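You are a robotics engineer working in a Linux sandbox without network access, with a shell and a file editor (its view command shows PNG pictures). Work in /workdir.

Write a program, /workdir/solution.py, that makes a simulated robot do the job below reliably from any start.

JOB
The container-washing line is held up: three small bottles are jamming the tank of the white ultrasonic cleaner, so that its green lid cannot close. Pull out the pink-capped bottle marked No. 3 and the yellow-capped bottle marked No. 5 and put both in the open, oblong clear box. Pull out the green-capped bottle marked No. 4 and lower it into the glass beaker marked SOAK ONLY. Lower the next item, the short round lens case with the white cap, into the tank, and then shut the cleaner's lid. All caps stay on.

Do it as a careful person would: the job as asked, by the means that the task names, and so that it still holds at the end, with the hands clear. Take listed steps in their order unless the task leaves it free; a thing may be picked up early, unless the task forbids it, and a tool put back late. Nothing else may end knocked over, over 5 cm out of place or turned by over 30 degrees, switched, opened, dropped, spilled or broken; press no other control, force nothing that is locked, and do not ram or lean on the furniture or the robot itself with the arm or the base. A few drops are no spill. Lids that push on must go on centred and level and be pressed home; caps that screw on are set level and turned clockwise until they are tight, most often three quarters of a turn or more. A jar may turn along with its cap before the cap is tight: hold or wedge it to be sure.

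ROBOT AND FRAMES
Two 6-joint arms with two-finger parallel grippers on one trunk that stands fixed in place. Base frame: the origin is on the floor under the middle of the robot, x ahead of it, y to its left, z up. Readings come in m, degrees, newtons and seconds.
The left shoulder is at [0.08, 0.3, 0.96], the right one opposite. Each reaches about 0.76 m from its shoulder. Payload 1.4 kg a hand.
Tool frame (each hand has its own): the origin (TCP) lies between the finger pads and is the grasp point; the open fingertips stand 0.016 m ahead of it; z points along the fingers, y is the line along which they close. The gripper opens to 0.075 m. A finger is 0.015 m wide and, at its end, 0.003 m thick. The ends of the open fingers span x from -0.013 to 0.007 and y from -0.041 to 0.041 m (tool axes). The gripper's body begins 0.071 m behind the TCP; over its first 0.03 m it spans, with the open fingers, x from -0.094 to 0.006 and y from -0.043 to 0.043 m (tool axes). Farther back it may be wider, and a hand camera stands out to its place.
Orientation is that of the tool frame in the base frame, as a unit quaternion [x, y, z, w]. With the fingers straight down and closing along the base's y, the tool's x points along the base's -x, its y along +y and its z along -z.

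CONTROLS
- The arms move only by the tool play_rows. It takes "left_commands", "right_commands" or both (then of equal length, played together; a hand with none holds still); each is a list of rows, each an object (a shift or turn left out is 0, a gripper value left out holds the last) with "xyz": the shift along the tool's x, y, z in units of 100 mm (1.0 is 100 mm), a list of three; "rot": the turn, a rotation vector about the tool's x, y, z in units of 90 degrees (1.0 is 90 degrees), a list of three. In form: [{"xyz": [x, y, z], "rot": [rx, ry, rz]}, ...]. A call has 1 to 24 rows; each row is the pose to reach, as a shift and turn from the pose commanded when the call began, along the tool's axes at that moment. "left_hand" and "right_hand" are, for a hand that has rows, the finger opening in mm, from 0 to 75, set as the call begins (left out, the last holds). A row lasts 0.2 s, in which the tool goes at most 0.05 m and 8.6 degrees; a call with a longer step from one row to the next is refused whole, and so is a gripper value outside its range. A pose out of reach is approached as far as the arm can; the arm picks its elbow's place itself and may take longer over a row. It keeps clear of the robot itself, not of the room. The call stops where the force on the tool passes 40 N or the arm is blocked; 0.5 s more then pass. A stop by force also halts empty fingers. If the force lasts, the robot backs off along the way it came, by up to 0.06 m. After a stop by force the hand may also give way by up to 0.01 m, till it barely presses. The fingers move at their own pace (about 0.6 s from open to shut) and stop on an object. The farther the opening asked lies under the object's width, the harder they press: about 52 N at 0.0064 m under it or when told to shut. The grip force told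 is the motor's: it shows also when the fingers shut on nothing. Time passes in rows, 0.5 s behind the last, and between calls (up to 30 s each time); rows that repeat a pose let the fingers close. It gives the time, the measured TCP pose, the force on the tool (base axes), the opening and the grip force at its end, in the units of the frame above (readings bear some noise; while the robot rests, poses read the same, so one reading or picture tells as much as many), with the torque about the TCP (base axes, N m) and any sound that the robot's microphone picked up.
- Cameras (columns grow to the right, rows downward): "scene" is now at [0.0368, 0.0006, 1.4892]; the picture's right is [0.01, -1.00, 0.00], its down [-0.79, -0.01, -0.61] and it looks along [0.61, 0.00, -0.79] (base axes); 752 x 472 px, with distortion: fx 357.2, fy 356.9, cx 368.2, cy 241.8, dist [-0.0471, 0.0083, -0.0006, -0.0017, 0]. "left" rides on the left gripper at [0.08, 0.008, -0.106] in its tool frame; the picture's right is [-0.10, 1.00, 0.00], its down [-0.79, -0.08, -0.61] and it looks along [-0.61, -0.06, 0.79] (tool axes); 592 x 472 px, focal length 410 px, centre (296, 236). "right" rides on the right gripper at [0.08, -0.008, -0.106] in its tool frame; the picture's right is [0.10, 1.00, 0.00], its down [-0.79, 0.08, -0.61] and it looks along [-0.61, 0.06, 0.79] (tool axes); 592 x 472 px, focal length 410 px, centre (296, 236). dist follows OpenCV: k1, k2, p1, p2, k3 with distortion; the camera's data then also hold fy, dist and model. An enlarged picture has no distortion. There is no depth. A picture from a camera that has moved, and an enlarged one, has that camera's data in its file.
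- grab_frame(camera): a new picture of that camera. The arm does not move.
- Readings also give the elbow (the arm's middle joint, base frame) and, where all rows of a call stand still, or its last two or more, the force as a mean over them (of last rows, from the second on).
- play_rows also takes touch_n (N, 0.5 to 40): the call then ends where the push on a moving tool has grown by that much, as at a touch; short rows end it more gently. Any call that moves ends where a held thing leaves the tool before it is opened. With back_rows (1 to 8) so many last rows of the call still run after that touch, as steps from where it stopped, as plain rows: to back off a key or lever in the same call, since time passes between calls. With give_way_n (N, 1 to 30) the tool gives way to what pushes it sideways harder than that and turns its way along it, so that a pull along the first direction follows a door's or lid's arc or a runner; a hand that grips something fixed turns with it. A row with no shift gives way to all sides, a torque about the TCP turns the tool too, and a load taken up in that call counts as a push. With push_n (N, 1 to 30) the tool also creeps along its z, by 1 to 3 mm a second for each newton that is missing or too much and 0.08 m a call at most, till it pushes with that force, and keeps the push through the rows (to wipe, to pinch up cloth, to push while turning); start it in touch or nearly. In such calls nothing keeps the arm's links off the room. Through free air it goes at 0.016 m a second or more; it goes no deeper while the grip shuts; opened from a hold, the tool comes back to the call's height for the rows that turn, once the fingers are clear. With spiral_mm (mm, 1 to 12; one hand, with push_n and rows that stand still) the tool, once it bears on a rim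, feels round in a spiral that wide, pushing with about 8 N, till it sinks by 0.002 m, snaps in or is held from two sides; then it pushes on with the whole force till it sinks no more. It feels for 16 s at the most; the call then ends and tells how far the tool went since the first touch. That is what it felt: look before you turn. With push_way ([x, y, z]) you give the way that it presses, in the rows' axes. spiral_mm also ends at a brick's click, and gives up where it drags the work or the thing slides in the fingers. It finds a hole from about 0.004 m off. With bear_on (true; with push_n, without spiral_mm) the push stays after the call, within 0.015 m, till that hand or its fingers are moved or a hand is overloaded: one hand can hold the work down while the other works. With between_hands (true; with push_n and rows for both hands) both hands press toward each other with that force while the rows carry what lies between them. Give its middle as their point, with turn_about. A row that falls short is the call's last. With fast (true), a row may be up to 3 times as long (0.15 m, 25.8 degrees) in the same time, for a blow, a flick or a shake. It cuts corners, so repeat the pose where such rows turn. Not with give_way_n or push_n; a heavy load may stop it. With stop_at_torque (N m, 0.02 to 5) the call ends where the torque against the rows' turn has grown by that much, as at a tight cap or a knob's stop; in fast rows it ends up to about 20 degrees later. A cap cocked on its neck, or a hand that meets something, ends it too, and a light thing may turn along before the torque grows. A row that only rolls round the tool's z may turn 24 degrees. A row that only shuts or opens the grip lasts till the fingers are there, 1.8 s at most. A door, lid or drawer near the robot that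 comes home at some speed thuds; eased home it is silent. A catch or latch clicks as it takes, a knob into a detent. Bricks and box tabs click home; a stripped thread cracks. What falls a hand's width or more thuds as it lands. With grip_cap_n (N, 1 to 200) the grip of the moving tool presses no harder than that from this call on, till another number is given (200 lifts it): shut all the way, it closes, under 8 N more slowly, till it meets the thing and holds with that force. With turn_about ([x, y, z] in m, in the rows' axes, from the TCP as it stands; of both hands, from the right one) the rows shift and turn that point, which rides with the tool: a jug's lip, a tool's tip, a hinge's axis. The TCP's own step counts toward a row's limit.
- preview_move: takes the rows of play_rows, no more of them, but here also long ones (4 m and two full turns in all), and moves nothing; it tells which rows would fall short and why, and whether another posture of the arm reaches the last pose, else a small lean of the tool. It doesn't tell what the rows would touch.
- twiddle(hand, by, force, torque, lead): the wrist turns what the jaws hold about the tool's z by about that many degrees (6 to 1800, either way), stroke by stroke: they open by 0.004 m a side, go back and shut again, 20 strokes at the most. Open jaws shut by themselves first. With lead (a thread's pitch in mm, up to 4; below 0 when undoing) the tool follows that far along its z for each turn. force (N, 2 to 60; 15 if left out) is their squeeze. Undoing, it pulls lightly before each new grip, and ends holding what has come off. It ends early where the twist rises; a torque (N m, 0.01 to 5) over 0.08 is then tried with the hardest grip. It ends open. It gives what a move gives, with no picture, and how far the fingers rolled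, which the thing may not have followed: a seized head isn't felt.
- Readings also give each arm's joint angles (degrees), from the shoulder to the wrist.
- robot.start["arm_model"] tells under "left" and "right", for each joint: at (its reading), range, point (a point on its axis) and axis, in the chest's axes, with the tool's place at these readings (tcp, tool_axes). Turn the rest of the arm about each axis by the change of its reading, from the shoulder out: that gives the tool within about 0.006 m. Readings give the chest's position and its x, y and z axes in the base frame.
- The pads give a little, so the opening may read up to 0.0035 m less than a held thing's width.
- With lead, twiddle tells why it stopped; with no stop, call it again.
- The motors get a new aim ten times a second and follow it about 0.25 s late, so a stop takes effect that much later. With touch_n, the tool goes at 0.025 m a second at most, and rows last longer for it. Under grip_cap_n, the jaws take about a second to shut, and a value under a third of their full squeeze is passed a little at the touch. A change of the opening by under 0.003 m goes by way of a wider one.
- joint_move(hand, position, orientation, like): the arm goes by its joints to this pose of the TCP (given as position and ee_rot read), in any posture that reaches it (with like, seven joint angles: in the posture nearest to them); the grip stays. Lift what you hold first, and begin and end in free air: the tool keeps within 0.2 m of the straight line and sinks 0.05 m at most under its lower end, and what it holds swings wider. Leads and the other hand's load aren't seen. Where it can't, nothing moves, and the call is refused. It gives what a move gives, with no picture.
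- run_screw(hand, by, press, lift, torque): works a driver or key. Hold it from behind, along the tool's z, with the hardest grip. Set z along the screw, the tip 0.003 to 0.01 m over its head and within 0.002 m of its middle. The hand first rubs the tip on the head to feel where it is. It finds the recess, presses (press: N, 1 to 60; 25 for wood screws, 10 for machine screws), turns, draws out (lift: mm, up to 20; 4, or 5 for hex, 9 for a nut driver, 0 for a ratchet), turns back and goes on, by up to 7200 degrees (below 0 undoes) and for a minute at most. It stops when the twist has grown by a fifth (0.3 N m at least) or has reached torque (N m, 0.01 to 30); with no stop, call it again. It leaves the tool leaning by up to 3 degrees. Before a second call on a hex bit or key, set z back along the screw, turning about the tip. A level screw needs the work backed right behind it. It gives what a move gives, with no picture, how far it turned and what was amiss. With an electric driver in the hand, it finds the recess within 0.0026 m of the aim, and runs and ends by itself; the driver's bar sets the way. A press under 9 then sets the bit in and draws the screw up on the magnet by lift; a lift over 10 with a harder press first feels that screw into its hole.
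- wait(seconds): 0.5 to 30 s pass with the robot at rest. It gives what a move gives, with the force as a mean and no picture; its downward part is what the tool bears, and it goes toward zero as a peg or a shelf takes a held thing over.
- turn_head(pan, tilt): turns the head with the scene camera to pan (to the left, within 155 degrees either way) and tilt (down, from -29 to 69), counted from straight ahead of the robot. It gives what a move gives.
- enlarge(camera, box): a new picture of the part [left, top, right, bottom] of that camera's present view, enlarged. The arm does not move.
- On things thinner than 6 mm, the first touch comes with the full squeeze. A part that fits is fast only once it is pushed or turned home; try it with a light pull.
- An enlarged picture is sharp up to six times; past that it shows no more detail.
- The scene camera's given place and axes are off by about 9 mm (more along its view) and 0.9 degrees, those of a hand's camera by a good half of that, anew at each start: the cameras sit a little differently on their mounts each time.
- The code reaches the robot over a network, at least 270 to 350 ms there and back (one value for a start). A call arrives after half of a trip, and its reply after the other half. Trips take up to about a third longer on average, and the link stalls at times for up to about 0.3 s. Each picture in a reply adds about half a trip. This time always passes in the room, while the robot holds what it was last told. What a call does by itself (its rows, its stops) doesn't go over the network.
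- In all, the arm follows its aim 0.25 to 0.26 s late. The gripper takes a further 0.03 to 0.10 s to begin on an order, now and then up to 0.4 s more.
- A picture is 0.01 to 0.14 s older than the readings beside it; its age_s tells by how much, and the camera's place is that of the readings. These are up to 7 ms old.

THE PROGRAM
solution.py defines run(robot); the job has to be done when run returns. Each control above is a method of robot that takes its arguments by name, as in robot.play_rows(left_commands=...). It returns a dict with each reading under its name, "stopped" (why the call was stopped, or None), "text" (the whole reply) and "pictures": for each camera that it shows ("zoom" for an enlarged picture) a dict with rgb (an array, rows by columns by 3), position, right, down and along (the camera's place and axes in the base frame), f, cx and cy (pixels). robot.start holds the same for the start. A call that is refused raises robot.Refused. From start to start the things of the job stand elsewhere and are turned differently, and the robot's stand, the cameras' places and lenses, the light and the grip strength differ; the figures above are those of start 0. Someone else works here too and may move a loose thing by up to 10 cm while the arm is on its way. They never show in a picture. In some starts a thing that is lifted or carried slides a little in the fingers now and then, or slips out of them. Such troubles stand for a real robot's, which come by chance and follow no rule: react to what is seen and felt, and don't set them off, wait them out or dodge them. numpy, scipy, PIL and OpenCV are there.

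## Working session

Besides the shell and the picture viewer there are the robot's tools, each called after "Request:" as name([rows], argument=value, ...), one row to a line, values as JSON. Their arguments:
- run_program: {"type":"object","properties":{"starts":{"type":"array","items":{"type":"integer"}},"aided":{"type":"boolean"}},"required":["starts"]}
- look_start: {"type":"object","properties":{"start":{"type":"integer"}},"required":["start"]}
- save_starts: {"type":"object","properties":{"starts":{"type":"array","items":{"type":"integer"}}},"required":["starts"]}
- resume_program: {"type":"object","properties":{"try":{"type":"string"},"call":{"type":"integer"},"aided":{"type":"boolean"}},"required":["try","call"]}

Start 0 reads:
time: 0.0
left_position: [0.3967, 0.2992, 0.8853]
left_ee_rot: [0.005, 1.0, 0.003, -0.001]
left_contact_force: [-1.1, -0.3, -0.4]
left_wrist_torque: [0.01, 0.02, 0.04]
left_width: 0.0749
left_finger_force: 0.0
left_joint angles: [0.3, 26.7, 0.0, 93.2, 60.2, 90.4, -0.2]
left_elbow: [0.2012, 0.299, 1.1939]
right_position: [0.3985, -0.3028, 0.8845]
right_ee_rot: [-0.001, 1.0, -0.004, 0.003]
right_contact_force: [-0.3, 0.3, -1.0]
right_wrist_torque: [-0.02, 0.0, -0.01]
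right_width: 0.0751
right_finger_force: 0.0
right_joint angles: [-0.2, 26.8, 0.0, 93.3, 59.6, 90.4, -0.3]
right_elbow: [0.1991, -0.2983, 1.1978]
chest position: [-0.0002, 0.0001, 0.96]
chest axes: [[1.0, 0.0, 0.0], [0.0, 1.0, 0.0], [0.0, 0.0, 1.0]]
head pan, tilt: [0.4, 52.2]
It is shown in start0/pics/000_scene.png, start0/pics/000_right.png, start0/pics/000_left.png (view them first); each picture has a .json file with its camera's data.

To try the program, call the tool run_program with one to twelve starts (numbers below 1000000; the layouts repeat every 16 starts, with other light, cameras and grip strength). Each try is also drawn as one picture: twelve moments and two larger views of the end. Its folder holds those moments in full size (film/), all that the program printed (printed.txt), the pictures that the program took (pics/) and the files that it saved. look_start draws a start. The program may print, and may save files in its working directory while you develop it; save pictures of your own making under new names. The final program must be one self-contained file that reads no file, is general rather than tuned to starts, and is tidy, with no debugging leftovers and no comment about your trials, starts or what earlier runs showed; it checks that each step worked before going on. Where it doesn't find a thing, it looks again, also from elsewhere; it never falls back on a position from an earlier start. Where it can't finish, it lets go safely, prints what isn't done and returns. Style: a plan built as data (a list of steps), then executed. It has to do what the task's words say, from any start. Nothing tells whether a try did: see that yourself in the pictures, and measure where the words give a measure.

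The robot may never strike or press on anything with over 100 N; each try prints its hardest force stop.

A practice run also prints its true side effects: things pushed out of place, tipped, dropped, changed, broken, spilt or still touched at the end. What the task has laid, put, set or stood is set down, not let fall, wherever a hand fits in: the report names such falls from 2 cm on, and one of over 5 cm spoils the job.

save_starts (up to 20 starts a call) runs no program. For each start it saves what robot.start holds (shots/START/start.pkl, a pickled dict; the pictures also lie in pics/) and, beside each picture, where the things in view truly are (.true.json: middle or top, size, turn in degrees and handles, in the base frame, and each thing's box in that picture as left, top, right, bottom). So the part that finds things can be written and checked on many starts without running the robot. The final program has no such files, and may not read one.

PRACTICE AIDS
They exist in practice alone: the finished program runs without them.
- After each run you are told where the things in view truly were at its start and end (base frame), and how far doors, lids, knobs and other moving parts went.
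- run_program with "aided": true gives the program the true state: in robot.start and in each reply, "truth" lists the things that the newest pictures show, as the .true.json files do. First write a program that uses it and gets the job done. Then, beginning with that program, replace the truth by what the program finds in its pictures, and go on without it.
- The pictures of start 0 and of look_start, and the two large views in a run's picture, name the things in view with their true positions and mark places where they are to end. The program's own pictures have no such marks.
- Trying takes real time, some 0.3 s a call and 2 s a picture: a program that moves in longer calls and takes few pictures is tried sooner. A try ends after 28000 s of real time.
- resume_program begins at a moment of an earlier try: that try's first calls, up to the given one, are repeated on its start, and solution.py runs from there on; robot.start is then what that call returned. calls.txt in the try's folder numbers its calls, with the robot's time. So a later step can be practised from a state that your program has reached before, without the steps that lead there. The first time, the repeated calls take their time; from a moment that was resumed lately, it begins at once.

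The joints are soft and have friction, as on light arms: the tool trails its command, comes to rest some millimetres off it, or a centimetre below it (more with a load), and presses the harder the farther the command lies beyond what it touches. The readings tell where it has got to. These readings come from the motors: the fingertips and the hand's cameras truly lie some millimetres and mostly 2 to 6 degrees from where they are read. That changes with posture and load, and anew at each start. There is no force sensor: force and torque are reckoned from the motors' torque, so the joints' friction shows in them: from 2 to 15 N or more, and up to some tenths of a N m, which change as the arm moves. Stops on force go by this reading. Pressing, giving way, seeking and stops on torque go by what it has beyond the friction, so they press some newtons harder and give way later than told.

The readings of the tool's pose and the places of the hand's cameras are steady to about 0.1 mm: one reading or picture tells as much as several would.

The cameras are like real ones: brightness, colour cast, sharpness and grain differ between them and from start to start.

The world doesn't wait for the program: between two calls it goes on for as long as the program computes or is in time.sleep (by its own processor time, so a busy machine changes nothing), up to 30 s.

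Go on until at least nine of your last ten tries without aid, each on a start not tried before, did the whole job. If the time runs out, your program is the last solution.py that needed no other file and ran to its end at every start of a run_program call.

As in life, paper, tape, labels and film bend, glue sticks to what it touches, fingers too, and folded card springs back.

```bash
cd /workdir; ls -laR . | head -50; cat start0/pics/*.json; nproc; free -g; python3 -c "import cv2, scipy, numpy; print(cv2.__version__, scipy.__version__, numpy.__version__)"; python3 --version; pip list 2>/dev/null
```

```text
.:
total 16
drwxr-xr-x  4 agent agent 4096 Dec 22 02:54 .
drwxr-xr-x 22 root  root  4096 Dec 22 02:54 ..
drwxr-xr-x  2 agent agent 4096 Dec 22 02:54 pics
drwxr-xr-x  3 agent agent 4096 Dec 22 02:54 start0

./pics:
total 8
drwxr-xr-x 2 agent agent 4096 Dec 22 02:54 .
drwxr-xr-x 4 agent agent 4096 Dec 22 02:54 ..

./start0:
total 12
drwxr-xr-x 3 agent agent 4096 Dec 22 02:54 .
drwxr-xr-x 4 agent agent 4096 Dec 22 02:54 ..
drwxr-xr-x 2 agent agent 4096 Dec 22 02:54 pics

./start0/pics:
total 1016
drwxr-xr-x 2 agent agent   4096 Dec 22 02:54 .
drwxr-xr-x 3 agent agent   4096 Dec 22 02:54 ..
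-rw-r--r-- 1 agent agent    197 Jan  1  1970 000_left.json
-rw-r--r-- 1 agent agent 284546 Jan  1  1970 000_left.png
-rw-r--r-- 1 agent agent    200 Jan  1  1970 000_right.json
-rw-r--r-- 1 agent agent 285118 Jan  1  1970 000_right.png
-rw-r--r-- 1 agent agent    275 Jan  1  1970 000_scene.json
-rw-r--r-- 1 agent agent 444125 Jan  1  1970 000_scene.png
{"position": [0.3166, 0.3071, 0.992], "right": [0.1071, 0.9942, 0.005], "down": [0.7862, -0.0878, 0.6117], "along": [0.6086, -0.0617, -0.7911], "f": 409.7, "cx": 296.0, "cy": 236.0, "age_s": 0.116}{"position": [0.3184, -0.3098, 0.9902], "right": [-0.0988, 0.9951, -0.0084], "down": [0.7827, 0.0829, 0.6169], "along": [0.6146, 0.0544, -0.7869], "f": 409.7, "cx": 296.0, "cy": 236.0, "age_s": 0.098}{"position": [0.0368, 0.0006, 1.4892], "right": [0.0077, -1.0, 0.0], "down": [-0.7897, -0.0061, -0.6135], "along": [0.6134, 0.0047, -0.7897], "f": 357.2, "cx": 368.2, "cy": 241.8, "fy": 356.9, "dist": [-0.0471, 0.0083, -0.0006, -0.0017, 0], "model": "radial", "age_s": 0.109}2
               total        used        free      shared  buff/cache   available
Mem:               3           0           3           0           0           3
Swap:              0           0           0
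4.12.0 1.16.1 2.3.5
Python 3.13.15
```

View /workdir/start0/pics/000_scene.png

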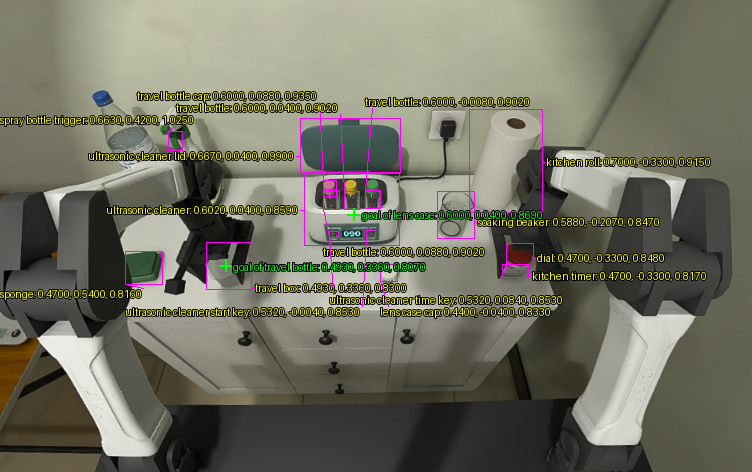

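View /workdir/start0/pics/000_right.png

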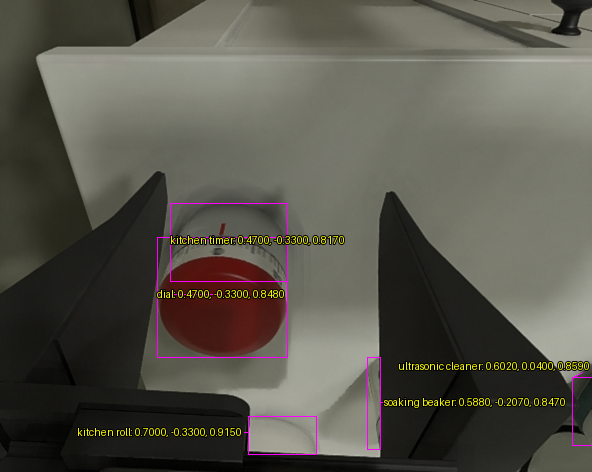

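View /workdir/start0/pics/000_left.png

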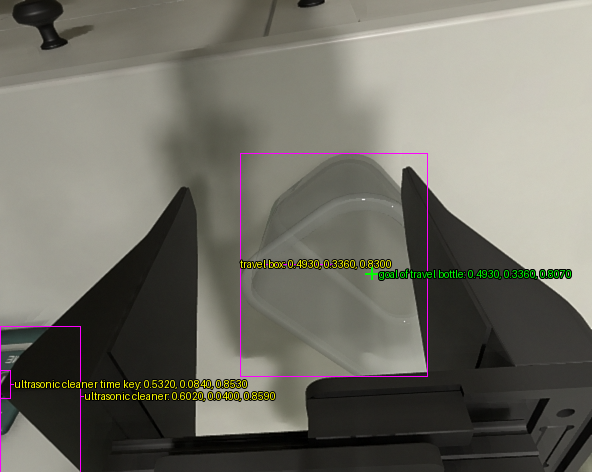

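Request:
save_starts(starts=[0,1,2,3,4,5,6,7,8,9,10,11,12,13,14,15])

```text
shots/0: start.pkl, pics/000_scene.true.json, pics/000_right.true.json, pics/000_left.true.json
shots/1: start.pkl, pics/000_scene.true.json, pics/000_right.true.json, pics/000_left.true.json
shots/2: start.pkl, pics/000_scene.true.json, pics/000_right.true.json, pics/000_left.true.json
shots/3: start.pkl, pics/000_scene.true.json, pics/000_right.true.json, pics/000_left.true.json
shots/4: start.pkl, pics/000_scene.true.json, pics/000_right.true.json, pics/000_left.true.json
shots/5: start.pkl, pics/000_scene.true.json, pics/000_right.true.json, pics/000_left.true.json
shots/6: start.pkl, pics/000_scene.true.json, pics/000_right.true.json, pics/000_left.true.json
shots/7: start.pkl, pics/000_scene.true.json, pics/000_right.true.json, pics/000_left.true.json
shots/8: start.pkl, pics/000_scene.true.json, pics/000_right.true.json, pics/000_left.true.json
shots/9: start.pkl, pics/000_scene.true.json, pics/000_right.true.json, pics/000_left.true.json
shots/10: start.pkl, pics/000_scene.true.json, pics/000_right.true.json, pics/000_left.true.json
shots/11: start.pkl, pics/000_scene.true.json, pics/000_right.true.json, pics/000_left.true.json
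shots/12: start.pkl, pics/000_scene.true.json, pics/000_right.true.json, pics/000_left.true.json
shots/13: start.pkl, pics/000_scene.true.json, pics/000_right.true.json, pics/000_left.true.json
shots/14: start.pkl, pics/000_scene.true.json, pics/000_right.true.json, pics/000_left.true.json
shots/15: start.pkl, pics/000_scene.true.json, pics/000_right.true.json, pics/000_left.true.json
```

```bash
cd /workdir; ls -R shots | head -40; cat shots/0/pics/*scene*.true.json
```

```text
shots:
0
1
10
11
12
13
14
15
2
3
4
5
6
7
8
9

shots/0:
pics
start.pkl

shots/0/pics:
000_left.json
000_left.png
000_left.true.json
000_right.json
000_right.png
000_right.true.json
000_scene.json
000_scene.png
000_scene.true.json

shots/1:
pics
start.pkl

shots/1/pics:
000_left.json
000_left.png
{"time_s": 0.0, "things": [{"name": "travel bottle", "centre": [0.6, 0.088, 0.902], "size": [0.034, 0.034, 0.08], "yaw": -90.0, "tilt": 0, "foot_top_z": [0.862, 0.941], "box": [323, 190, 339, 209]}, {"name": "travel box", "centre": [0.493, 0.336, 0.83], "size": [0.162, 0.09, 0.061], "yaw": 35.0, "tilt": 0, "foot_top_z": [0.8, 0.861], "box": [206, 242, 251, 289]}, {"name": "travel bottle", "centre": [0.6, 0.04, 0.902], "size": [0.034, 0.034, 0.08], "yaw": -90.0, "tilt": 0, "foot_top_z": [0.862, 0.941], "box": [344, 191, 359, 209]}, {"name": "travel bottle", "centre": [0.6, -0.008, 0.902], "size": [0.034, 0.034, 0.08], "yaw": -90.0, "tilt": 0, "foot_top_z": [0.862, 0.941], "box": [365, 190, 380, 208]}, {"name": "soaking beaker", "centre": [0.588, -0.207, 0.847], "size": [0.075, 0.071, 0.095], "yaw": 70.0, "tilt": 0, "foot_top_z": [0.8, 0.895], "box": [437, 191, 474, 238]}, {"name": "ultrasonic cleaner", "centre": [0.602, 0.04, 0.859], "size": [0.214, 0.138, 0.118], "yaw": -90.0, "tilt": 0, "foot_top_z": [0.8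, 0.918], "box": [304, 172, 399, 245]}, {"name": "ultrasonic cleaner lid", "centre": [0.667, 0.04, 0.99], "handles": [[0.665, 0.04, 1.062]], "moves": "turns", "axis": [0.0, 1.0, 0.0], "pivot": [0.668, 0.04, 0.922], "now": 88.0, "shut_open": [0.0, 105.0], "box": [300, 118, 400, 173]}, {"name": "dial", "centre": [0.47, -0.33, 0.848], "moves": "turns", "axis": [0.0, 0.0, -1.0], "pivot": [0.47, -0.33, 0.839], "now": 0.0, "shut_open": [0.0, 355.0], "box": [506, 243, 533, 269]}, {"name": "kitchen timer", "centre": [0.47, -0.33, 0.817], "size": [0.062, 0.062, 0.034], "yaw": -90.0, "tilt": 0, "foot_top_z": [0.8, 0.834], "box": [502, 264, 528, 277]}, {"name": "ultrasonic cleaner time key", "centre": [0.532, 0.084, 0.853], "handles": [[0.53, 0.084, 0.853]], "moves": "slides", "axis": [1.0, 0.0, 0.0], "now": -0.0, "shut_open": [0.0, 0.002], "box": [329, 231, 338, 237]}, {"name": "sponge", "centre": [0.47, 0.54, 0.816], "corners": [[0.506, 0.5, 0.803], [0.493, 0.589, 0.803], [0.434, 0.58, 0.817], [0.447, 0.491, 0.829]], "top_z": 0.832, "box": [125, 251, 162, 284]}, {"name": "lens case cap", "centre": [0.44, -0.04, 0.833], "size": [0.038, 0.038, 0.012], "yaw": -90.0, "tilt": 0, "foot_top_z": [0.827, 0.839], "box": [380, 264, 397, 281]}, {"name": "travel bottle cap", "centre": [0.6, 0.088, 0.935], "size": [0.026, 0.026, 0.022], "yaw": -90.0, "tilt": 0, "foot_top_z": [0.924, 0.947], "box": [323, 180, 336, 196]}, {"name": "kitchen roll", "centre": [0.7, -0.33, 0.915], "size": [0.112, 0.112, 0.23], "yaw": -90.0, "tilt": 0, "foot_top_z": [0.8, 1.03], "box": [469, 109, 542, 212]}, {"name": "spray bottle trigger", "centre": [0.663, 0.42, 1.025], "handles": [[0.656, 0.42, 1.02]], "moves": "turns", "axis": [0.0, -1.0, 0.0], "pivot": [0.667, 0.42, 1.048], "now": -0.0, "shut_open": [0.0, 20.0],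 "box": [168, 131, 182, 150]}, {"name": "ultrasonic cleaner start key", "centre": [0.532, -0.004, 0.853], "handles": [[0.53, -0.004, 0.853]], "moves": "slides", "axis": [1.0, 0.0, 0.0], "now": -0.0, "shut_open": [0.0, 0.002], "box": [366, 230, 375, 237]}]}
```

```bash
cd /workdir; cat > /tmp/a.py <<'E'
import json,pickle,numpy as np
from PIL import Image
for s in range(16):
    t={}
    print('---',s)
    seen=set()
    for c in ['scene','left','right']:
        for th in json.load(open(f'shots/{s}/pics/000_{c}.true.json'))['things']:
            k=(th['name'],tuple(th['centre']))
            if k in seen: continue
            seen.add(k)
            if 'key' in th['name'] or th['name']=='dial': continue
            print('  ',th['name'],th['centre'],th.get('size',''),th.get('yaw',''),th.get('now',''),th.get('pivot',''))
d=pickle.load(open('shots/0/start.pkl','rb'))
for k,v in d.items():
    if k!='pictures': print(k,v)
print({k:{a:b for a,b in v.items() if a!='rgb'} for k,v in d['pictures'].items()})
for g in range(4):
    im=Image.new('RGB',(752*2,472*2))
    for i in range(4):
        im.paste(Image.open(f'shots/{g*4+i}/pics/000_scene.png'),((i%2)*752,(i//2)*472))
    im.save(f'/tmp/m{g}.png')
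E
python3 /tmp/a.py
```

```text
--- 0
   travel bottle [0.6, 0.088, 0.902] [0.034, 0.034, 0.08] -90.0  
   travel box [0.493, 0.336, 0.83] [0.162, 0.09, 0.061] 35.0  
   travel bottle [0.6, 0.04, 0.902] [0.034, 0.034, 0.08] -90.0  
   travel bottle [0.6, -0.008, 0.902] [0.034, 0.034, 0.08] -90.0  
   soaking beaker [0.588, -0.207, 0.847] [0.075, 0.071, 0.095] 70.0  
   ultrasonic cleaner [0.602, 0.04, 0.859] [0.214, 0.138, 0.118] -90.0  
   ultrasonic cleaner lid [0.667, 0.04, 0.99]   88.0 [0.668, 0.04, 0.922]
   kitchen timer [0.47, -0.33, 0.817] [0.062, 0.062, 0.034] -90.0  
   sponge [0.47, 0.54, 0.816]    
   lens case cap [0.44, -0.04, 0.833] [0.038, 0.038, 0.012] -90.0  
   travel bottle cap [0.6, 0.088, 0.935] [0.026, 0.026, 0.022] -90.0  
   kitchen roll [0.7, -0.33, 0.915] [0.112, 0.112, 0.23] -90.0  
   spray bottle trigger [0.663, 0.42, 1.025]   -0.0 [0.667, 0.42, 1.048]
--- 1
   travel bottle [0.6, 0.088, 0.902] [0.034, 0.034, 0.08] -90.0  
   travel box [0.536, 0.298, 0.83] [0.162, 0.09, 0.061] -66.0  
   travel bottle [0.6, 0.04, 0.902] [0.034, 0.034, 0.08] -90.0  
   travel bottle [0.6, -0.008, 0.902] [0.034, 0.034, 0.08] -90.0  
   soaking beaker [0.564, -0.152, 0.847] [0.075, 0.071, 0.095] 93.0  
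   ultrasonic cleaner [0.602, 0.04, 0.859] [0.214, 0.138, 0.118] -90.0  
   ultrasonic cleaner lid [0.667, 0.04, 0.99]   88.0 [0.668, 0.04, 0.922]
   kitchen timer [0.47, -0.33, 0.817] [0.062, 0.062, 0.034] -90.0  
   sponge [0.47, 0.54, 0.816]    
   lens case cap [0.44, -0.04, 0.833] [0.038, 0.038, 0.012] -90.0  
   travel bottle cap [0.6, 0.088, 0.935] [0.026, 0.026, 0.022] -90.0  
   kitchen roll [0.7, -0.33, 0.915] [0.112, 0.112, 0.23] -90.0  
   spray bottle trigger [0.663, 0.42, 1.025]   -0.0 [0.667, 0.42, 1.048]
--- 2
   travel bottle [0.65, -0.012, 0.902] [0.034, 0.034, 0.08] -90.0  
   travel box [0.506, 0.2, 0.83] [0.162, 0.09, 0.061] -109.0  
   travel bottle [0.65, -0.06, 0.902] [0.034, 0.034, 0.08] -90.0  
   travel bottle [0.65, -0.108, 0.902] [0.034, 0.034, 0.08] -90.0  
   soaking beaker [0.521, -0.248, 0.847] [0.075, 0.071, 0.095] 44.0  
   lens case [0.49, -0.14, 0.818] [0.032, 0.032, 0.036] -90.0  
   ultrasonic cleaner [0.652, -0.06, 0.859] [0.214, 0.138, 0.118] -90.0  
   ultrasonic cleaner lid [0.717, -0.06, 0.99]   88.0 [0.718, -0.06, 0.922]
   lens case cap [0.49, -0.14, 0.833] [0.038, 0.038, 0.012] -90.0  
   kitchen timer [0.52, -0.43, 0.817] [0.062, 0.062, 0.034] -90.0  
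   sponge [0.52, 0.44, 0.816]    
   travel bottle cap [0.65, -0.108, 0.935] [0.026, 0.026, 0.022] -90.0  
   spray bottle trigger [0.713, 0.32, 1.025]   -0.0 [0.717, 0.32, 1.048]
--- 3
   travel bottle [0.65, 0.088, 0.902] [0.034, 0.034, 0.08] -90.0  
   travel box [0.556, 0.274, 0.83] [0.162, 0.09, 0.061] 14.0  
   travel bottle [0.65, 0.04, 0.902] [0.034, 0.034, 0.08] -90.0  
   travel bottle [0.65, -0.008, 0.902] [0.034, 0.034, 0.08] -90.0  
   soaking beaker [0.495, -0.147, 0.847] [0.075, 0.071, 0.095] 76.0  
   ultrasonic cleaner [0.652, 0.04, 0.859] [0.214, 0.138, 0.118] -90.0  
   ultrasonic cleaner lid [0.717, 0.04, 0.99]   88.0 [0.718, 0.04, 0.922]
   kitchen timer [0.52, -0.33, 0.817] [0.062, 0.062, 0.034] -90.0  
   sponge [0.52, 0.54, 0.816]    
   lens case cap [0.49, -0.04, 0.833] [0.038, 0.038, 0.012] -90.0  
   travel bottle cap [0.65, 0.088, 0.935] [0.026, 0.026, 0.022] -90.0  
   kitchen roll [0.75, -0.33, 0.915] [0.112, 0.112, 0.23] -90.0  
   top sideboard drawer [0.561, 0.11, 0.631]   0.0 
--- 4
   travel bottle [0.6, 0.038, 0.902] [0.034, 0.034, 0.08] -90.0  
   travel box [0.502, 0.19, 0.83] [0.162, 0.09, 0.061] 160.0  
   travel bottle [0.6, -0.01, 0.902] [0.034, 0.034, 0.08] -90.0  
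   travel bottle [0.6, -0.058, 0.902] [0.034, 0.034, 0.08] -90.0  
   soaking beaker [0.539, -0.266, 0.847] [0.075, 0.071, 0.095] -150.0  
   lens case [0.44, -0.09, 0.818] [0.032, 0.032, 0.036] -90.0  
   ultrasonic cleaner [0.602, -0.01, 0.859] [0.214, 0.138, 0.118] -90.0  
   ultrasonic cleaner lid [0.667, -0.01, 0.99]   88.0 [0.668, -0.01, 0.922]
   kitchen timer [0.47, -0.38, 0.817] [0.062, 0.062, 0.034] -90.0  
   sponge [0.47, 0.49, 0.816]    
   lens case cap [0.44, -0.09, 0.833] [0.038, 0.038, 0.012] -90.0  
   spray bottle trigger [0.663, 0.37, 1.025]   -0.0 [0.667, 0.37, 1.048]
   kitchen roll [0.7, -0.38, 0.915] [0.112, 0.112, 0.23] -90.0  
--- 5
   travel bottle [0.65, -0.012, 0.902] [0.034, 0.034, 0.08] -90.0  
   travel box [0.559, 0.214, 0.83] [0.162, 0.09, 0.061] -16.0  
   travel bottle [0.65, -0.06, 0.902] [0.034, 0.034, 0.08] -90.0  
   travel bottle [0.65, -0.108, 0.902] [0.034, 0.034, 0.08] -90.0  
   soaking beaker [0.495, -0.259, 0.847] [0.075, 0.071, 0.095] 80.0  
   lens case [0.49, -0.14, 0.818] [0.032, 0.032, 0.036] -90.0  
   ultrasonic cleaner [0.652, -0.06, 0.859] [0.214, 0.138, 0.118] -90.0  
   ultrasonic cleaner lid [0.717, -0.06, 0.99]   88.0 [0.718, -0.06, 0.922]
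   kitchen timer [0.52, -0.43, 0.817] [0.062, 0.062, 0.034] -90.0  
   lens case cap [0.49, -0.14, 0.833] [0.038, 0.038, 0.012] -90.0  
   sponge [0.52, 0.44, 0.816]    
   travel bottle cap [0.65, -0.108, 0.935] [0.026, 0.026, 0.022] -90.0  
   spray bottle trigger [0.713, 0.32, 1.025]   -0.0 [0.717, 0.32, 1.048]
--- 6
   travel bottle [0.65, 0.038, 0.902] [0.034, 0.034, 0.08] -90.0  
   travel box [0.578, 0.32, 0.83] [0.162, 0.09, 0.061] 56.0  
   travel bottle [0.65, -0.01, 0.902] [0.034, 0.034, 0.08] -90.0  
   travel bottle [0.65, -0.058, 0.902] [0.034, 0.034, 0.08] -90.0  
   soaking beaker [0.57, -0.218, 0.847] [0.075, 0.071, 0.095] -41.0  
   ultrasonic cleaner [0.652, -0.01, 0.859] [0.214, 0.138, 0.118] -90.0  
   ultrasonic cleaner lid [0.717, -0.01, 0.99]   88.0 [0.718, -0.01, 0.922]
   kitchen timer [0.52, -0.38, 0.817] [0.062, 0.062, 0.034] -90.0  
   lens case cap [0.49, -0.09, 0.833] [0.038, 0.038, 0.012] -90.0  
   sponge [0.52, 0.49, 0.816]    
   spray bottle trigger [0.713, 0.37, 1.025]   -0.0 [0.717, 0.37, 1.048]
   travel bottle cap [0.65, -0.058, 0.935] [0.026, 0.026, 0.022] -90.0  
   spray bottle [0.75, 0.37, 0.935] [0.111, 0.058, 0.27] 0.0  
--- 7
   travel bottle [0.6, 0.038, 0.902] [0.034, 0.034, 0.08] -90.0  
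   travel box [0.573, 0.305, 0.83] [0.162, 0.09, 0.061] -89.0  
   travel bottle [0.6, -0.01, 0.902] [0.034, 0.034, 0.08] -90.0  
   travel bottle [0.6, -0.058, 0.902] [0.034, 0.034, 0.08] -90.0  
   soaking beaker [0.419, -0.245, 0.847] [0.075, 0.071, 0.095] -178.0  
   lens case [0.44, -0.09, 0.818] [0.032, 0.032, 0.036] -90.0  
   ultrasonic cleaner [0.602, -0.01, 0.859] [0.214, 0.138, 0.118] -90.0  
   ultrasonic cleaner lid [0.667, -0.01, 0.99]   88.0 [0.668, -0.01, 0.922]
   kitchen timer [0.47, -0.38, 0.817] [0.062, 0.062, 0.034] -90.0  
   sponge [0.47, 0.49, 0.816]    
   lens case cap [0.44, -0.09, 0.833] [0.038, 0.038, 0.012] -90.0  
   spray bottle trigger [0.663, 0.37, 1.025]   -0.0 [0.667, 0.37, 1.048]
   spray bottle [0.7, 0.37, 0.935] [0.111, 0.058, 0.27] 0.0  
--- 8
   travel bottle [0.65, -0.012, 0.902] [0.034, 0.034, 0.08] -90.0  
   travel box [0.548, 0.231, 0.83] [0.162, 0.09, 0.061] -94.0  
   travel bottle [0.65, -0.06, 0.902] [0.034, 0.034, 0.08] -90.0  
   travel bottle [0.65, -0.108, 0.902] [0.034, 0.034, 0.08] -90.0  
   soaking beaker [0.629, -0.258, 0.847] [0.075, 0.071, 0.095] 101.0  
   lens case [0.49, -0.14, 0.818] [0.032, 0.032, 0.036] -90.0  
   ultrasonic cleaner [0.652, -0.06, 0.859] [0.214, 0.138, 0.118] -90.0  
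   ultrasonic cleaner lid [0.717, -0.06, 0.99]   88.0 [0.718, -0.06, 0.922]
   kitchen timer [0.52, -0.43, 0.817] [0.062, 0.062, 0.034] -90.0  
   lens case cap [0.49, -0.14, 0.833] [0.038, 0.038, 0.012] -90.0  
   sponge [0.52, 0.44, 0.816]    
   travel bottle cap [0.65, -0.108, 0.935] [0.026, 0.026, 0.022] -90.0  
   spray bottle trigger [0.713, 0.32, 1.025]   -0.0 [0.717, 0.32, 1.048]
--- 9
   travel bottle [0.65, 0.038, 0.902] [0.034, 0.034, 0.08] -90.0  
   travel box [0.573, 0.221, 0.83] [0.162, 0.09, 0.061] 134.0  
   travel bottle [0.65, -0.01, 0.902] [0.034, 0.034, 0.08] -90.0  
   travel bottle [0.65, -0.058, 0.902] [0.034, 0.034, 0.08] -90.0  
   soaking beaker [0.597, -0.255, 0.847] [0.075, 0.071, 0.095] -172.0  
   lens case [0.49, -0.09, 0.818] [0.032, 0.032, 0.036] -90.0  
   ultrasonic cleaner [0.652, -0.01, 0.859] [0.214, 0.138, 0.118] -90.0  
   ultrasonic cleaner lid [0.717, -0.01, 0.99]   88.0 [0.718, -0.01, 0.922]
   kitchen timer [0.52, -0.38, 0.817] [0.062, 0.062, 0.034] -90.0  
   sponge [0.52, 0.49, 0.816]    
   lens case cap [0.49, -0.09, 0.833] [0.038, 0.038, 0.012] -90.0  
   spray bottle trigger [0.713, 0.37, 1.025]   -0.0 [0.717, 0.37, 1.048]
   travel bottle cap [0.65, -0.058, 0.935] [0.026, 0.026, 0.022] -90.0  
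--- 10
   travel bottle [0.65, 0.038, 0.902] [0.034, 0.034, 0.08] -90.0  
   travel box [0.646, 0.198, 0.83] [0.162, 0.09, 0.061] 4.0  
   travel bottle [0.65, -0.01, 0.902] [0.034, 0.034, 0.08] -90.0  
   travel bottle [0.65, -0.058, 0.902] [0.034, 0.034, 0.08] -90.0  
   soaking beaker [0.474, -0.256, 0.847] [0.075, 0.071, 0.095] 56.0  
   lens case [0.49, -0.09, 0.818] [0.032, 0.032, 0.036] -90.0  
   ultrasonic cleaner [0.652, -0.01, 0.859] [0.214, 0.138, 0.118] -90.0  
   ultrasonic cleaner lid [0.717, -0.01, 0.99]   88.0 [0.718, -0.01, 0.922]
   kitchen timer [0.52, -0.38, 0.817] [0.062, 0.062, 0.034] -90.0  
   lens case cap [0.49, -0.09, 0.833] [0.038, 0.038, 0.012] -90.0  
   sponge [0.52, 0.49, 0.816]    
   travel bottle cap [0.65, -0.058, 0.935] [0.026, 0.026, 0.022] -90.0  
   spray bottle trigger [0.713, 0.37, 1.025]   -0.0 [0.717, 0.37, 1.048]
--- 11
   travel bottle [0.65, 0.038, 0.902] [0.034, 0.034, 0.08] -90.0  
   travel box [0.689, 0.256, 0.83] [0.162, 0.09, 0.061] 169.0  
   travel bottle [0.65, -0.01, 0.902] [0.034, 0.034, 0.08] -90.0  
   travel bottle [0.65, -0.058, 0.902] [0.034, 0.034, 0.08] -90.0  
   soaking beaker [0.482, -0.194, 0.847] [0.075, 0.071, 0.095] -145.0  
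   ultrasonic cleaner [0.652, -0.01, 0.859] [0.214, 0.138, 0.118] -90.0  
   ultrasonic cleaner lid [0.717, -0.01, 0.99]   88.0 [0.718, -0.01, 0.922]
   kitchen timer [0.52, -0.38, 0.817] [0.062, 0.062, 0.034] -90.0  
   lens case cap [0.49, -0.09, 0.833] [0.038, 0.038, 0.012] -90.0  
   sponge [0.52, 0.49, 0.816]    
   spray bottle trigger [0.713, 0.37, 1.025]   -0.0 [0.717, 0.37, 1.048]
   travel bottle cap [0.65, -0.058, 0.935] [0.026, 0.026, 0.022] -90.0  
   kitchen roll [0.75, -0.38, 0.915] [0.112, 0.112, 0.23] -90.0  
--- 12
   travel bottle [0.65, 0.038, 0.902] [0.034, 0.034, 0.08] -90.0  
   travel box [0.604, 0.274, 0.83] [0.162, 0.09, 0.061] 73.0  
   travel bottle [0.65, -0.01, 0.902] [0.034, 0.034, 0.08] -90.0  
   travel bottle [0.65, -0.058, 0.902] [0.034, 0.034, 0.08] -90.0  
   soaking beaker [0.516, -0.265, 0.847] [0.075, 0.071, 0.095] -61.0  
   lens case [0.49, -0.09, 0.818] [0.032, 0.032, 0.036] -90.0  
   ultrasonic cleaner [0.652, -0.01, 0.859] [0.214, 0.138, 0.118] -90.0  
   ultrasonic cleaner lid [0.717, -0.01, 0.99]   88.0 [0.718, -0.01, 0.922]
   kitchen timer [0.52, -0.38, 0.817] [0.062, 0.062, 0.034] -90.0  
   lens case cap [0.49, -0.09, 0.833] [0.038, 0.038, 0.012] -90.0  
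   sponge [0.52, 0.49, 0.816]    
   travel bottle cap [0.65, -0.058, 0.935] [0.026, 0.026, 0.022] -90.0  
   spray bottle trigger [0.713, 0.37, 1.025]   -0.0 [0.717, 0.37, 1.048]
--- 13
   travel bottle [0.65, -0.012, 0.902] [0.034, 0.034, 0.08] -90.0  
   travel box [0.634, 0.164, 0.83] [0.162, 0.09, 0.061] -97.0  
   travel bottle [0.65, -0.06, 0.902] [0.034, 0.034, 0.08] -90.0  
   travel bottle [0.65, -0.108, 0.902] [0.034, 0.034, 0.08] -90.0  
   soaking beaker [0.464, -0.223, 0.847] [0.075, 0.071, 0.095] 39.0  
   lens case [0.49, -0.14, 0.818] [0.032, 0.032, 0.036] -90.0  
   ultrasonic cleaner [0.652, -0.06, 0.859] [0.214, 0.138, 0.118] -90.0  
   ultrasonic cleaner lid [0.717, -0.06, 0.99]   88.0 [0.718, -0.06, 0.922]
   lens case cap [0.49, -0.14, 0.833] [0.038, 0.038, 0.012] -90.0  
   kitchen timer [0.52, -0.43, 0.817] [0.062, 0.062, 0.034] -90.0  
   sponge [0.52, 0.44, 0.816]    
   travel bottle cap [0.65, -0.108, 0.935] [0.026, 0.026, 0.022] -90.0  
   spray bottle trigger [0.713, 0.32, 1.025]   -0.0 [0.717, 0.32, 1.048]
--- 14
   travel bottle [0.65, 0.038, 0.902] [0.034, 0.034, 0.08] -90.0  
   travel box [0.525, 0.196, 0.83] [0.162, 0.09, 0.061] -150.0  
   travel bottle [0.65, -0.01, 0.902] [0.034, 0.034, 0.08] -90.0  
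   travel bottle [0.65, -0.058, 0.902] [0.034, 0.034, 0.08] -90.0  
   soaking beaker [0.62, -0.34, 0.847] [0.075, 0.071, 0.095] 104.0  
   ultrasonic cleaner [0.652, -0.01, 0.859] [0.214, 0.138, 0.118] -90.0  
   ultrasonic cleaner lid [0.717, -0.01, 0.99]   88.0 [0.718, -0.01, 0.922]
   kitchen timer [0.52, -0.38, 0.817] [0.062, 0.062, 0.034] -90.0  
   lens case cap [0.49, -0.09, 0.833] [0.038, 0.038, 0.012] -90.0  
   sponge [0.52, 0.49, 0.816]    
   spray bottle trigger [0.713, 0.37, 1.025]   -0.0 [0.717, 0.37, 1.048]
   travel bottle cap [0.65, -0.058, 0.935] [0.026, 0.026, 0.022] -90.0  
   spray bottle [0.75, 0.37, 0.935] [0.111, 0.058, 0.27] 0.0  
--- 15
   travel bottle [0.65, 0.088, 0.902] [0.034, 0.034, 0.08] -90.0  
   travel box [0.487, 0.395, 0.83] [0.162, 0.09, 0.061] -173.0  
   travel bottle [0.65, 0.04, 0.902] [0.034, 0.034, 0.08] -90.0  
   travel bottle [0.65, -0.008, 0.902] [0.034, 0.034, 0.08] -90.0  
   soaking beaker [0.496, -0.182, 0.847] [0.075, 0.071, 0.095] -104.0  
   lens case [0.49, -0.04, 0.818] [0.032, 0.032, 0.036] -90.0  
   ultrasonic cleaner [0.652, 0.04, 0.859] [0.214, 0.138, 0.118] -90.0  
   ultrasonic cleaner lid [0.717, 0.04, 0.99]   88.0 [0.718, 0.04, 0.922]
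   kitchen timer [0.52, -0.33, 0.817] [0.062, 0.062, 0.034] -90.0  
   sponge [0.52, 0.54, 0.816]    
   lens case cap [0.49, -0.04, 0.833] [0.038, 0.038, 0.012] -90.0  
   travel bottle cap [0.65, 0.088, 0.935] [0.026, 0.026, 0.022] -90.0  
   kitchen roll [0.75, -0.33, 0.915] [0.112, 0.112, 0.23] -90.0  
stopped None
text time: 0.0
left_position: [0.3967, 0.2992, 0.8853]
left_ee_rot: [0.005, 1.0, 0.003, -0.001]
left_contact_force: [-1.1, -0.3, -0.4]
left_wrist_torque: [0.01, 0.02, 0.04]
left_width: 0.0749
left_finger_force: 0.0
left_joint angles: [0.3, 26.7, 0.0, 93.2, 60.2, 90.4, -0.2]
left_elbow: [0.2012, 0.299, 1.1939]
right_position: [0.3985, -0.3028, 0.8845]
right_ee_rot: [-0.001, 1.0, -0.004, 0.003]
right_contact_force: [-0.3, 0.3, -1.0]
right_wrist_torque: [-0.02, 0.0, -0.01]
right_width: 0.0751
right_finger_force: 0.0
right_joint angles: [-0.2, 26.8, 0.0, 93.3, 59.6, 90.4, -0.3]
right_elbow: [0.1991, -0.2983, 1.1978]
chest position: [-0.0002, 0.0001, 0.96]
chest axes: [[1.0, 0.0, 0.0], [0.0, 1.0, 0.0], [0.0, 0.0, 1.0]]
head pan, tilt: [0.4, 52.2]
time 0.0
left_position [0.3967, 0.2992, 0.8853]
left_ee_rot [0.005, 1.0, 0.003, -0.001]
left_contact_force [-1.1, -0.3, -0.4]
left_wrist_torque [0.01, 0.02, 0.04]
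left_width 0.0749
left_finger_force 0.0
left_joint angles [0.3, 26.7, 0.0, 93.2, 60.2, 90.4, -0.2]
left_elbow [0.2012, 0.299, 1.1939]
right_position [0.3985, -0.3028, 0.8845]
right_ee_rot [-0.001, 1.0, -0.004, 0.003]
right_contact_force [-0.3, 0.3, -1.0]
right_wrist_torque [-0.02, 0.0, -0.01]
right_width 0.0751
right_finger_force 0.0
right_joint angles [-0.2, 26.8, 0.0, 93.3, 59.6, 90.4, -0.3]
right_elbow [0.1991, -0.2983, 1.1978]
chest position [-0.0002, 0.0001, 0.96]
chest axes [[1.0, 0.0, 0.0], [0.0, 1.0, 0.0], [0.0, 0.0, 1.0]]
head pan, tilt [0.4, 52.2]
arm_model {'left': {'at': [0.33, 26.73, 0.0, 93.18, 60.16, 90.36, -0.23], 'range': [[-148.0, 173.0], [-88.0, 118.0], [0.0, 0.0], [2.0, 175.0], [-88.0, 88.0], [2.0, 178.0], [-118.0, 118.0]], 'point': [[0.06, 0.3, -0.0409], [0.08, 0.2999, 0.0], [0.08, 0.2999, 0.0], [0.1987, 0.2992, 0.2358], [0.441, 0.2978, 0.1656], [0.4804, 0.2976, 0.0916], [0.4409, 0.298, 0.0563]], 'axis': [[0.0, 0.0, -1.0], [0.0058, 1.0, 0.0], [0.0, 0.0, 0.0], [0.0058, 1.0, 0.0], [0.0058, 1.0, 0.0], [1.0, -0.0058, -0.0013], [0.0013, -0.0063, 1.0]], 'slides': [False, False, False, False, False, False, False], 'tcp': [0.3967, 0.2993, -0.0746], 'tool_axes': [[-1.0, 0.0097, 0.0013], [0.0097, 0.9999, 0.0063], [-0.0013, 0.0063, -1.0]]}, 'right': {'at': [-0.23, 26.76, 0.0, 93.29, 59.61, 90.37, -0.32], 'range': [[-148.0, 173.0], [-88.0, 118.0], [0.0, 0.0], [2.0, 175.0], [-88.0, 88.0], [2.0, 178.0], [-118.0, 118.0]], 'point': [[0.06, -0.3, -0.0409], [0.08, -0.3001, 0.0], [0.08, -0.3001, 0.0], [0.1989, -0.3005, 0.2357], [0.441, -0.3015, 0.165], [0.4809, -0.3017, 0.0912], [0.4416, -0.3018, 0.0557]], 'axis': [[0.0, 0.0, 1.0], [0.0041, 1.0, 0.0], [0.0, 0.0, 0.0], [0.0041, 1.0, 0.0], [0.0041, 1.0, 0.0], [-1.0, 0.0041, -0.0058], [0.0058, -0.0065, -1.0]], 'slides': [False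, False, False, False, False, False, False], 'tcp': [0.3984, -0.3027, -0.0756], 'tool_axes': [[-1.0, -0.0015, -0.0058], [-0.0015, 1.0, -0.0065], [0.0058, -0.0065, -1.0]]}}
{'scene': {'position': array([3.6800e-02, 6.0000e-04, 1.4892e+00]), 'right': array([ 0.0077, -1.    ,  0.    ]), 'down': array([-0.7897, -0.0061, -0.6135]), 'along': array([ 0.6134,  0.0047, -0.7897]), 'f': 357.2, 'cx': 368.2, 'cy': 241.8, 'fy': 356.9, 'dist': array([-0.0471,  0.0083, -0.0006, -0.0017,  0.    ]), 'model': 'radial', 'age_s': 0.109}, 'right': {'position': array([ 0.3184, -0.3098,  0.9902]), 'right': array([-0.0988,  0.9951, -0.0084]), 'down': array([0.7827, 0.0829, 0.6169]), 'along': array([ 0.6146,  0.0544, -0.7869]), 'f': 409.7, 'cx': 296.0, 'cy': 236.0, 'age_s': 0.098}, 'left': {'position': array([0.3166, 0.3071, 0.992 ]), 'right': array([0.1071, 0.9942, 0.005 ]), 'down': array([ 0.7862, -0.0878,  0.6117]), 'along': array([ 0.6086, -0.0617, -0.7911]), 'f': 409.7, 'cx': 296.0, 'cy': 236.0, 'age_s': 0.116}}
```

View /tmp/m0.png

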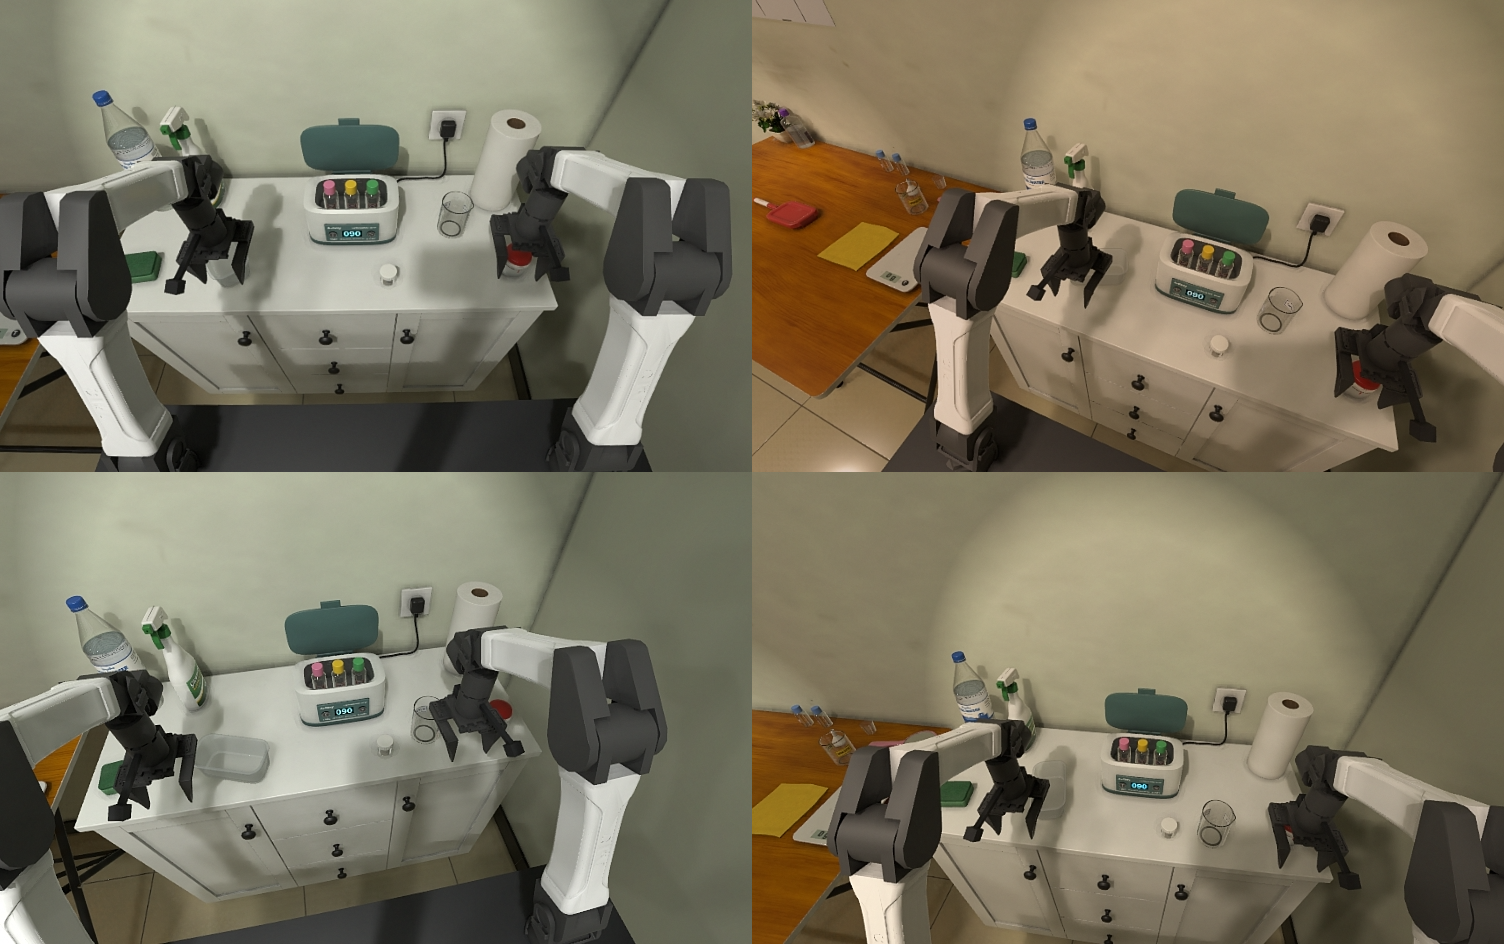

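View /tmp/m2.png

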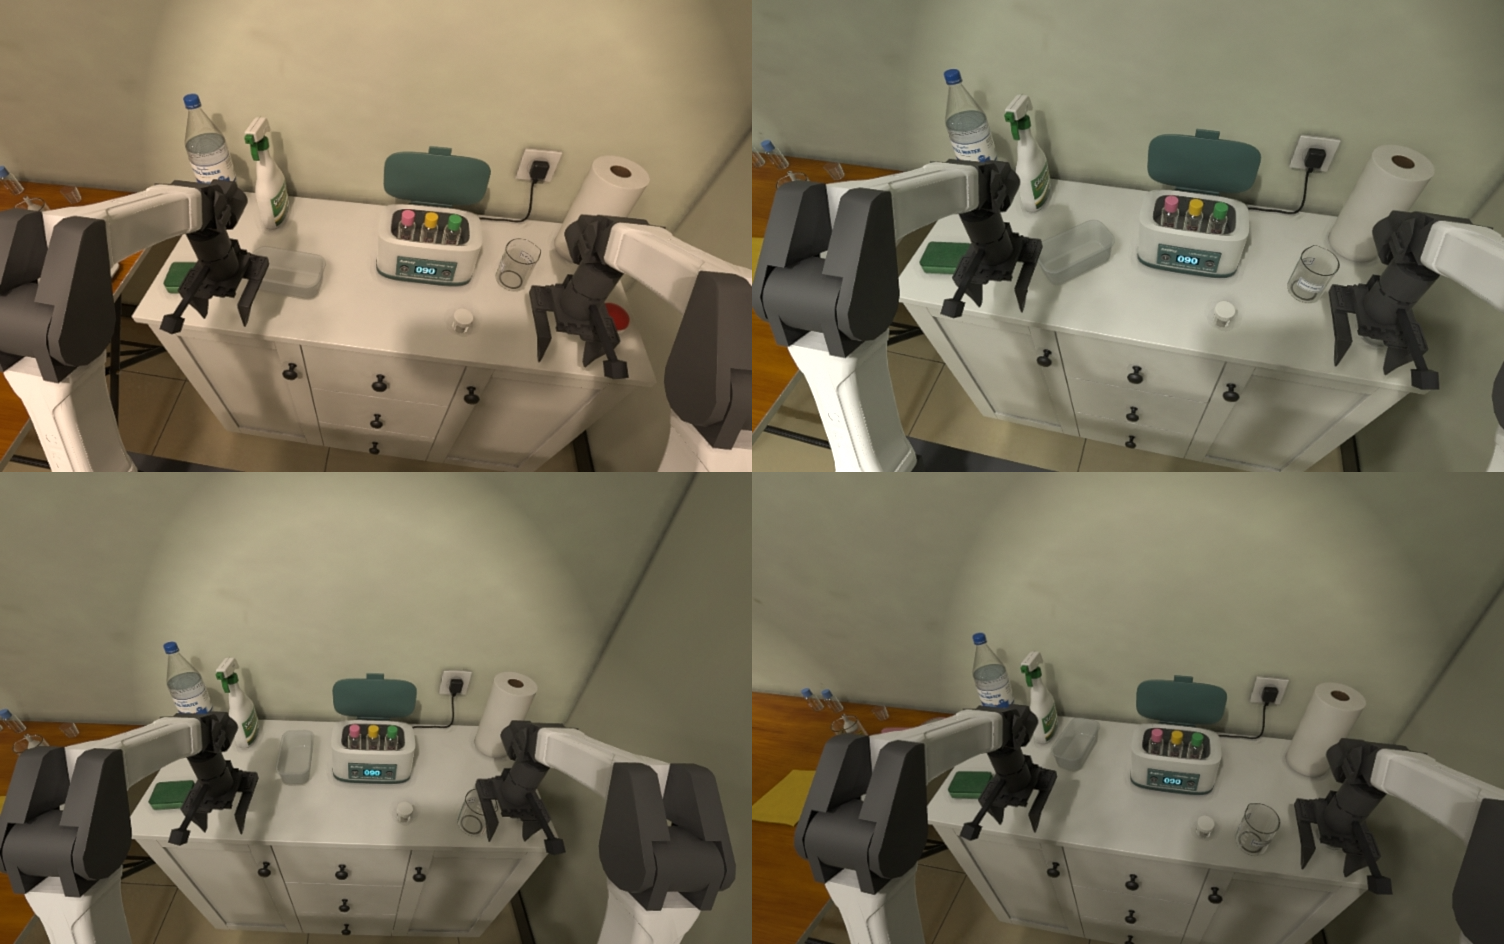

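View /tmp/m3.png

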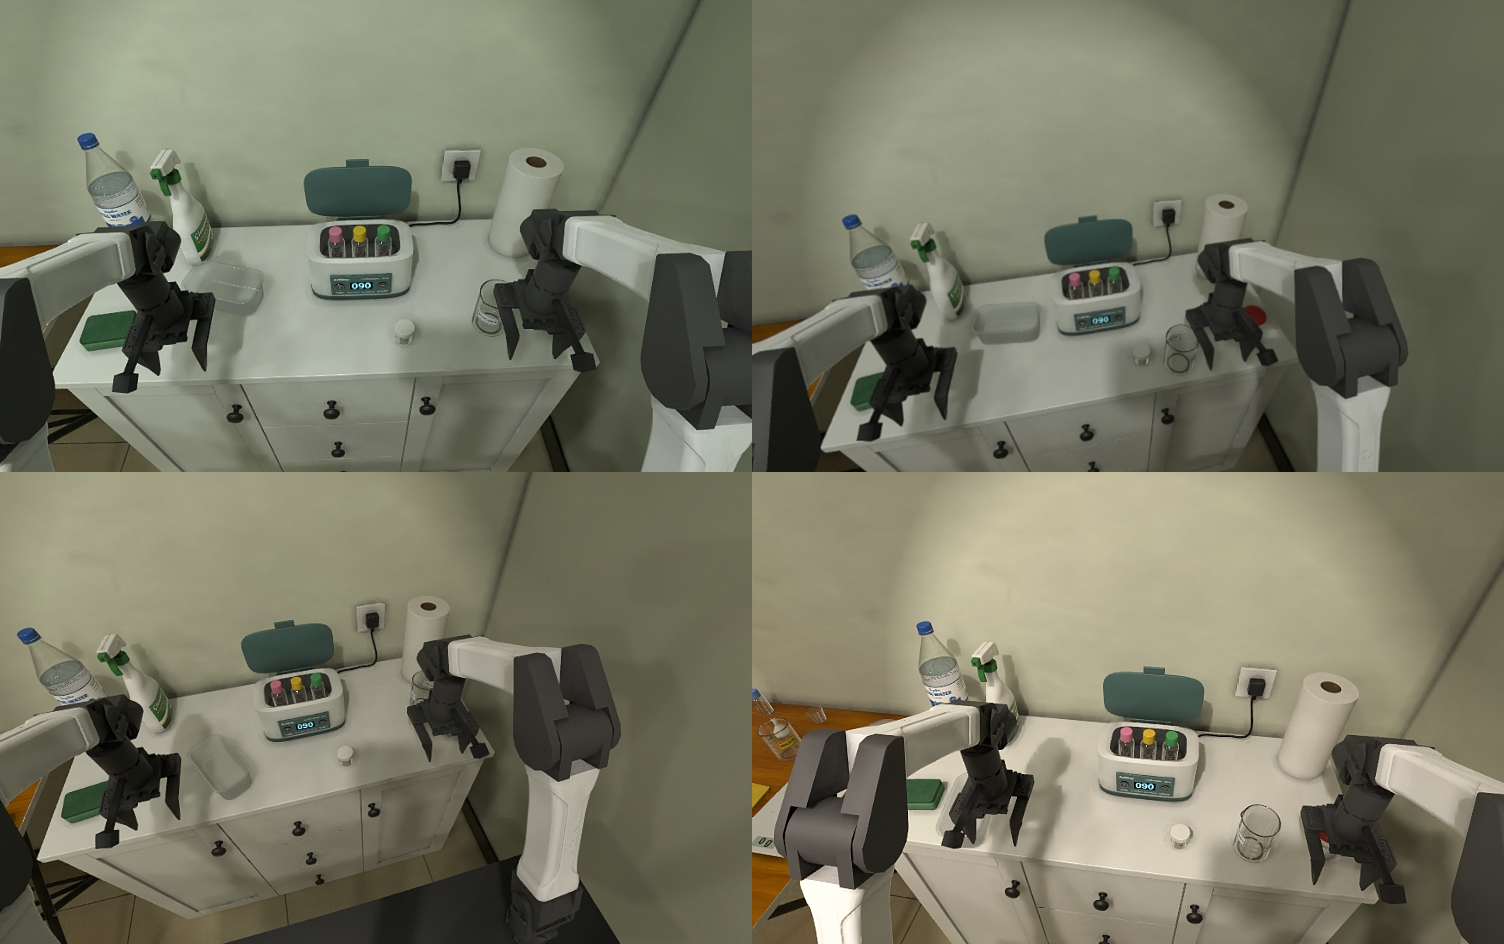

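```bash
mkdir -p /workdir/dev; cd /workdir; cat > solution.py <<'E'
import numpy as np, pickle
def run(robot):
    s=robot.start
    print(s.keys())
    up=[{"xyz":[0,0,-0.3*i]} for i in range(1,5)]
    r=robot.play_rows(left_commands=up,right_commands=up)
    print(r['text']); print(r.keys(), r['pictures'].keys())
    r=robot.grab_frame(camera='scene'); print(r['text'])
    for b in ([285,105,425,255],[310,165,400,235],[420,175,490,245],[360,250,415,295],[180,215,290,305],[310,110,390,150]):
        r=robot.enlarge(camera='scene',box=b); print(r['text']); print({k:(v.shape if k=='rgb' else v) for k,v in r['pictures']['zoom'].items()})
    r=robot.turn_head(pan=0,tilt=50); print(r['text'], r['pictures'].keys())
    r=robot.preview_move(left_commands=[{"xyz":[-2,0,0]}]); print(r)
E
```

```text
(no output)
```

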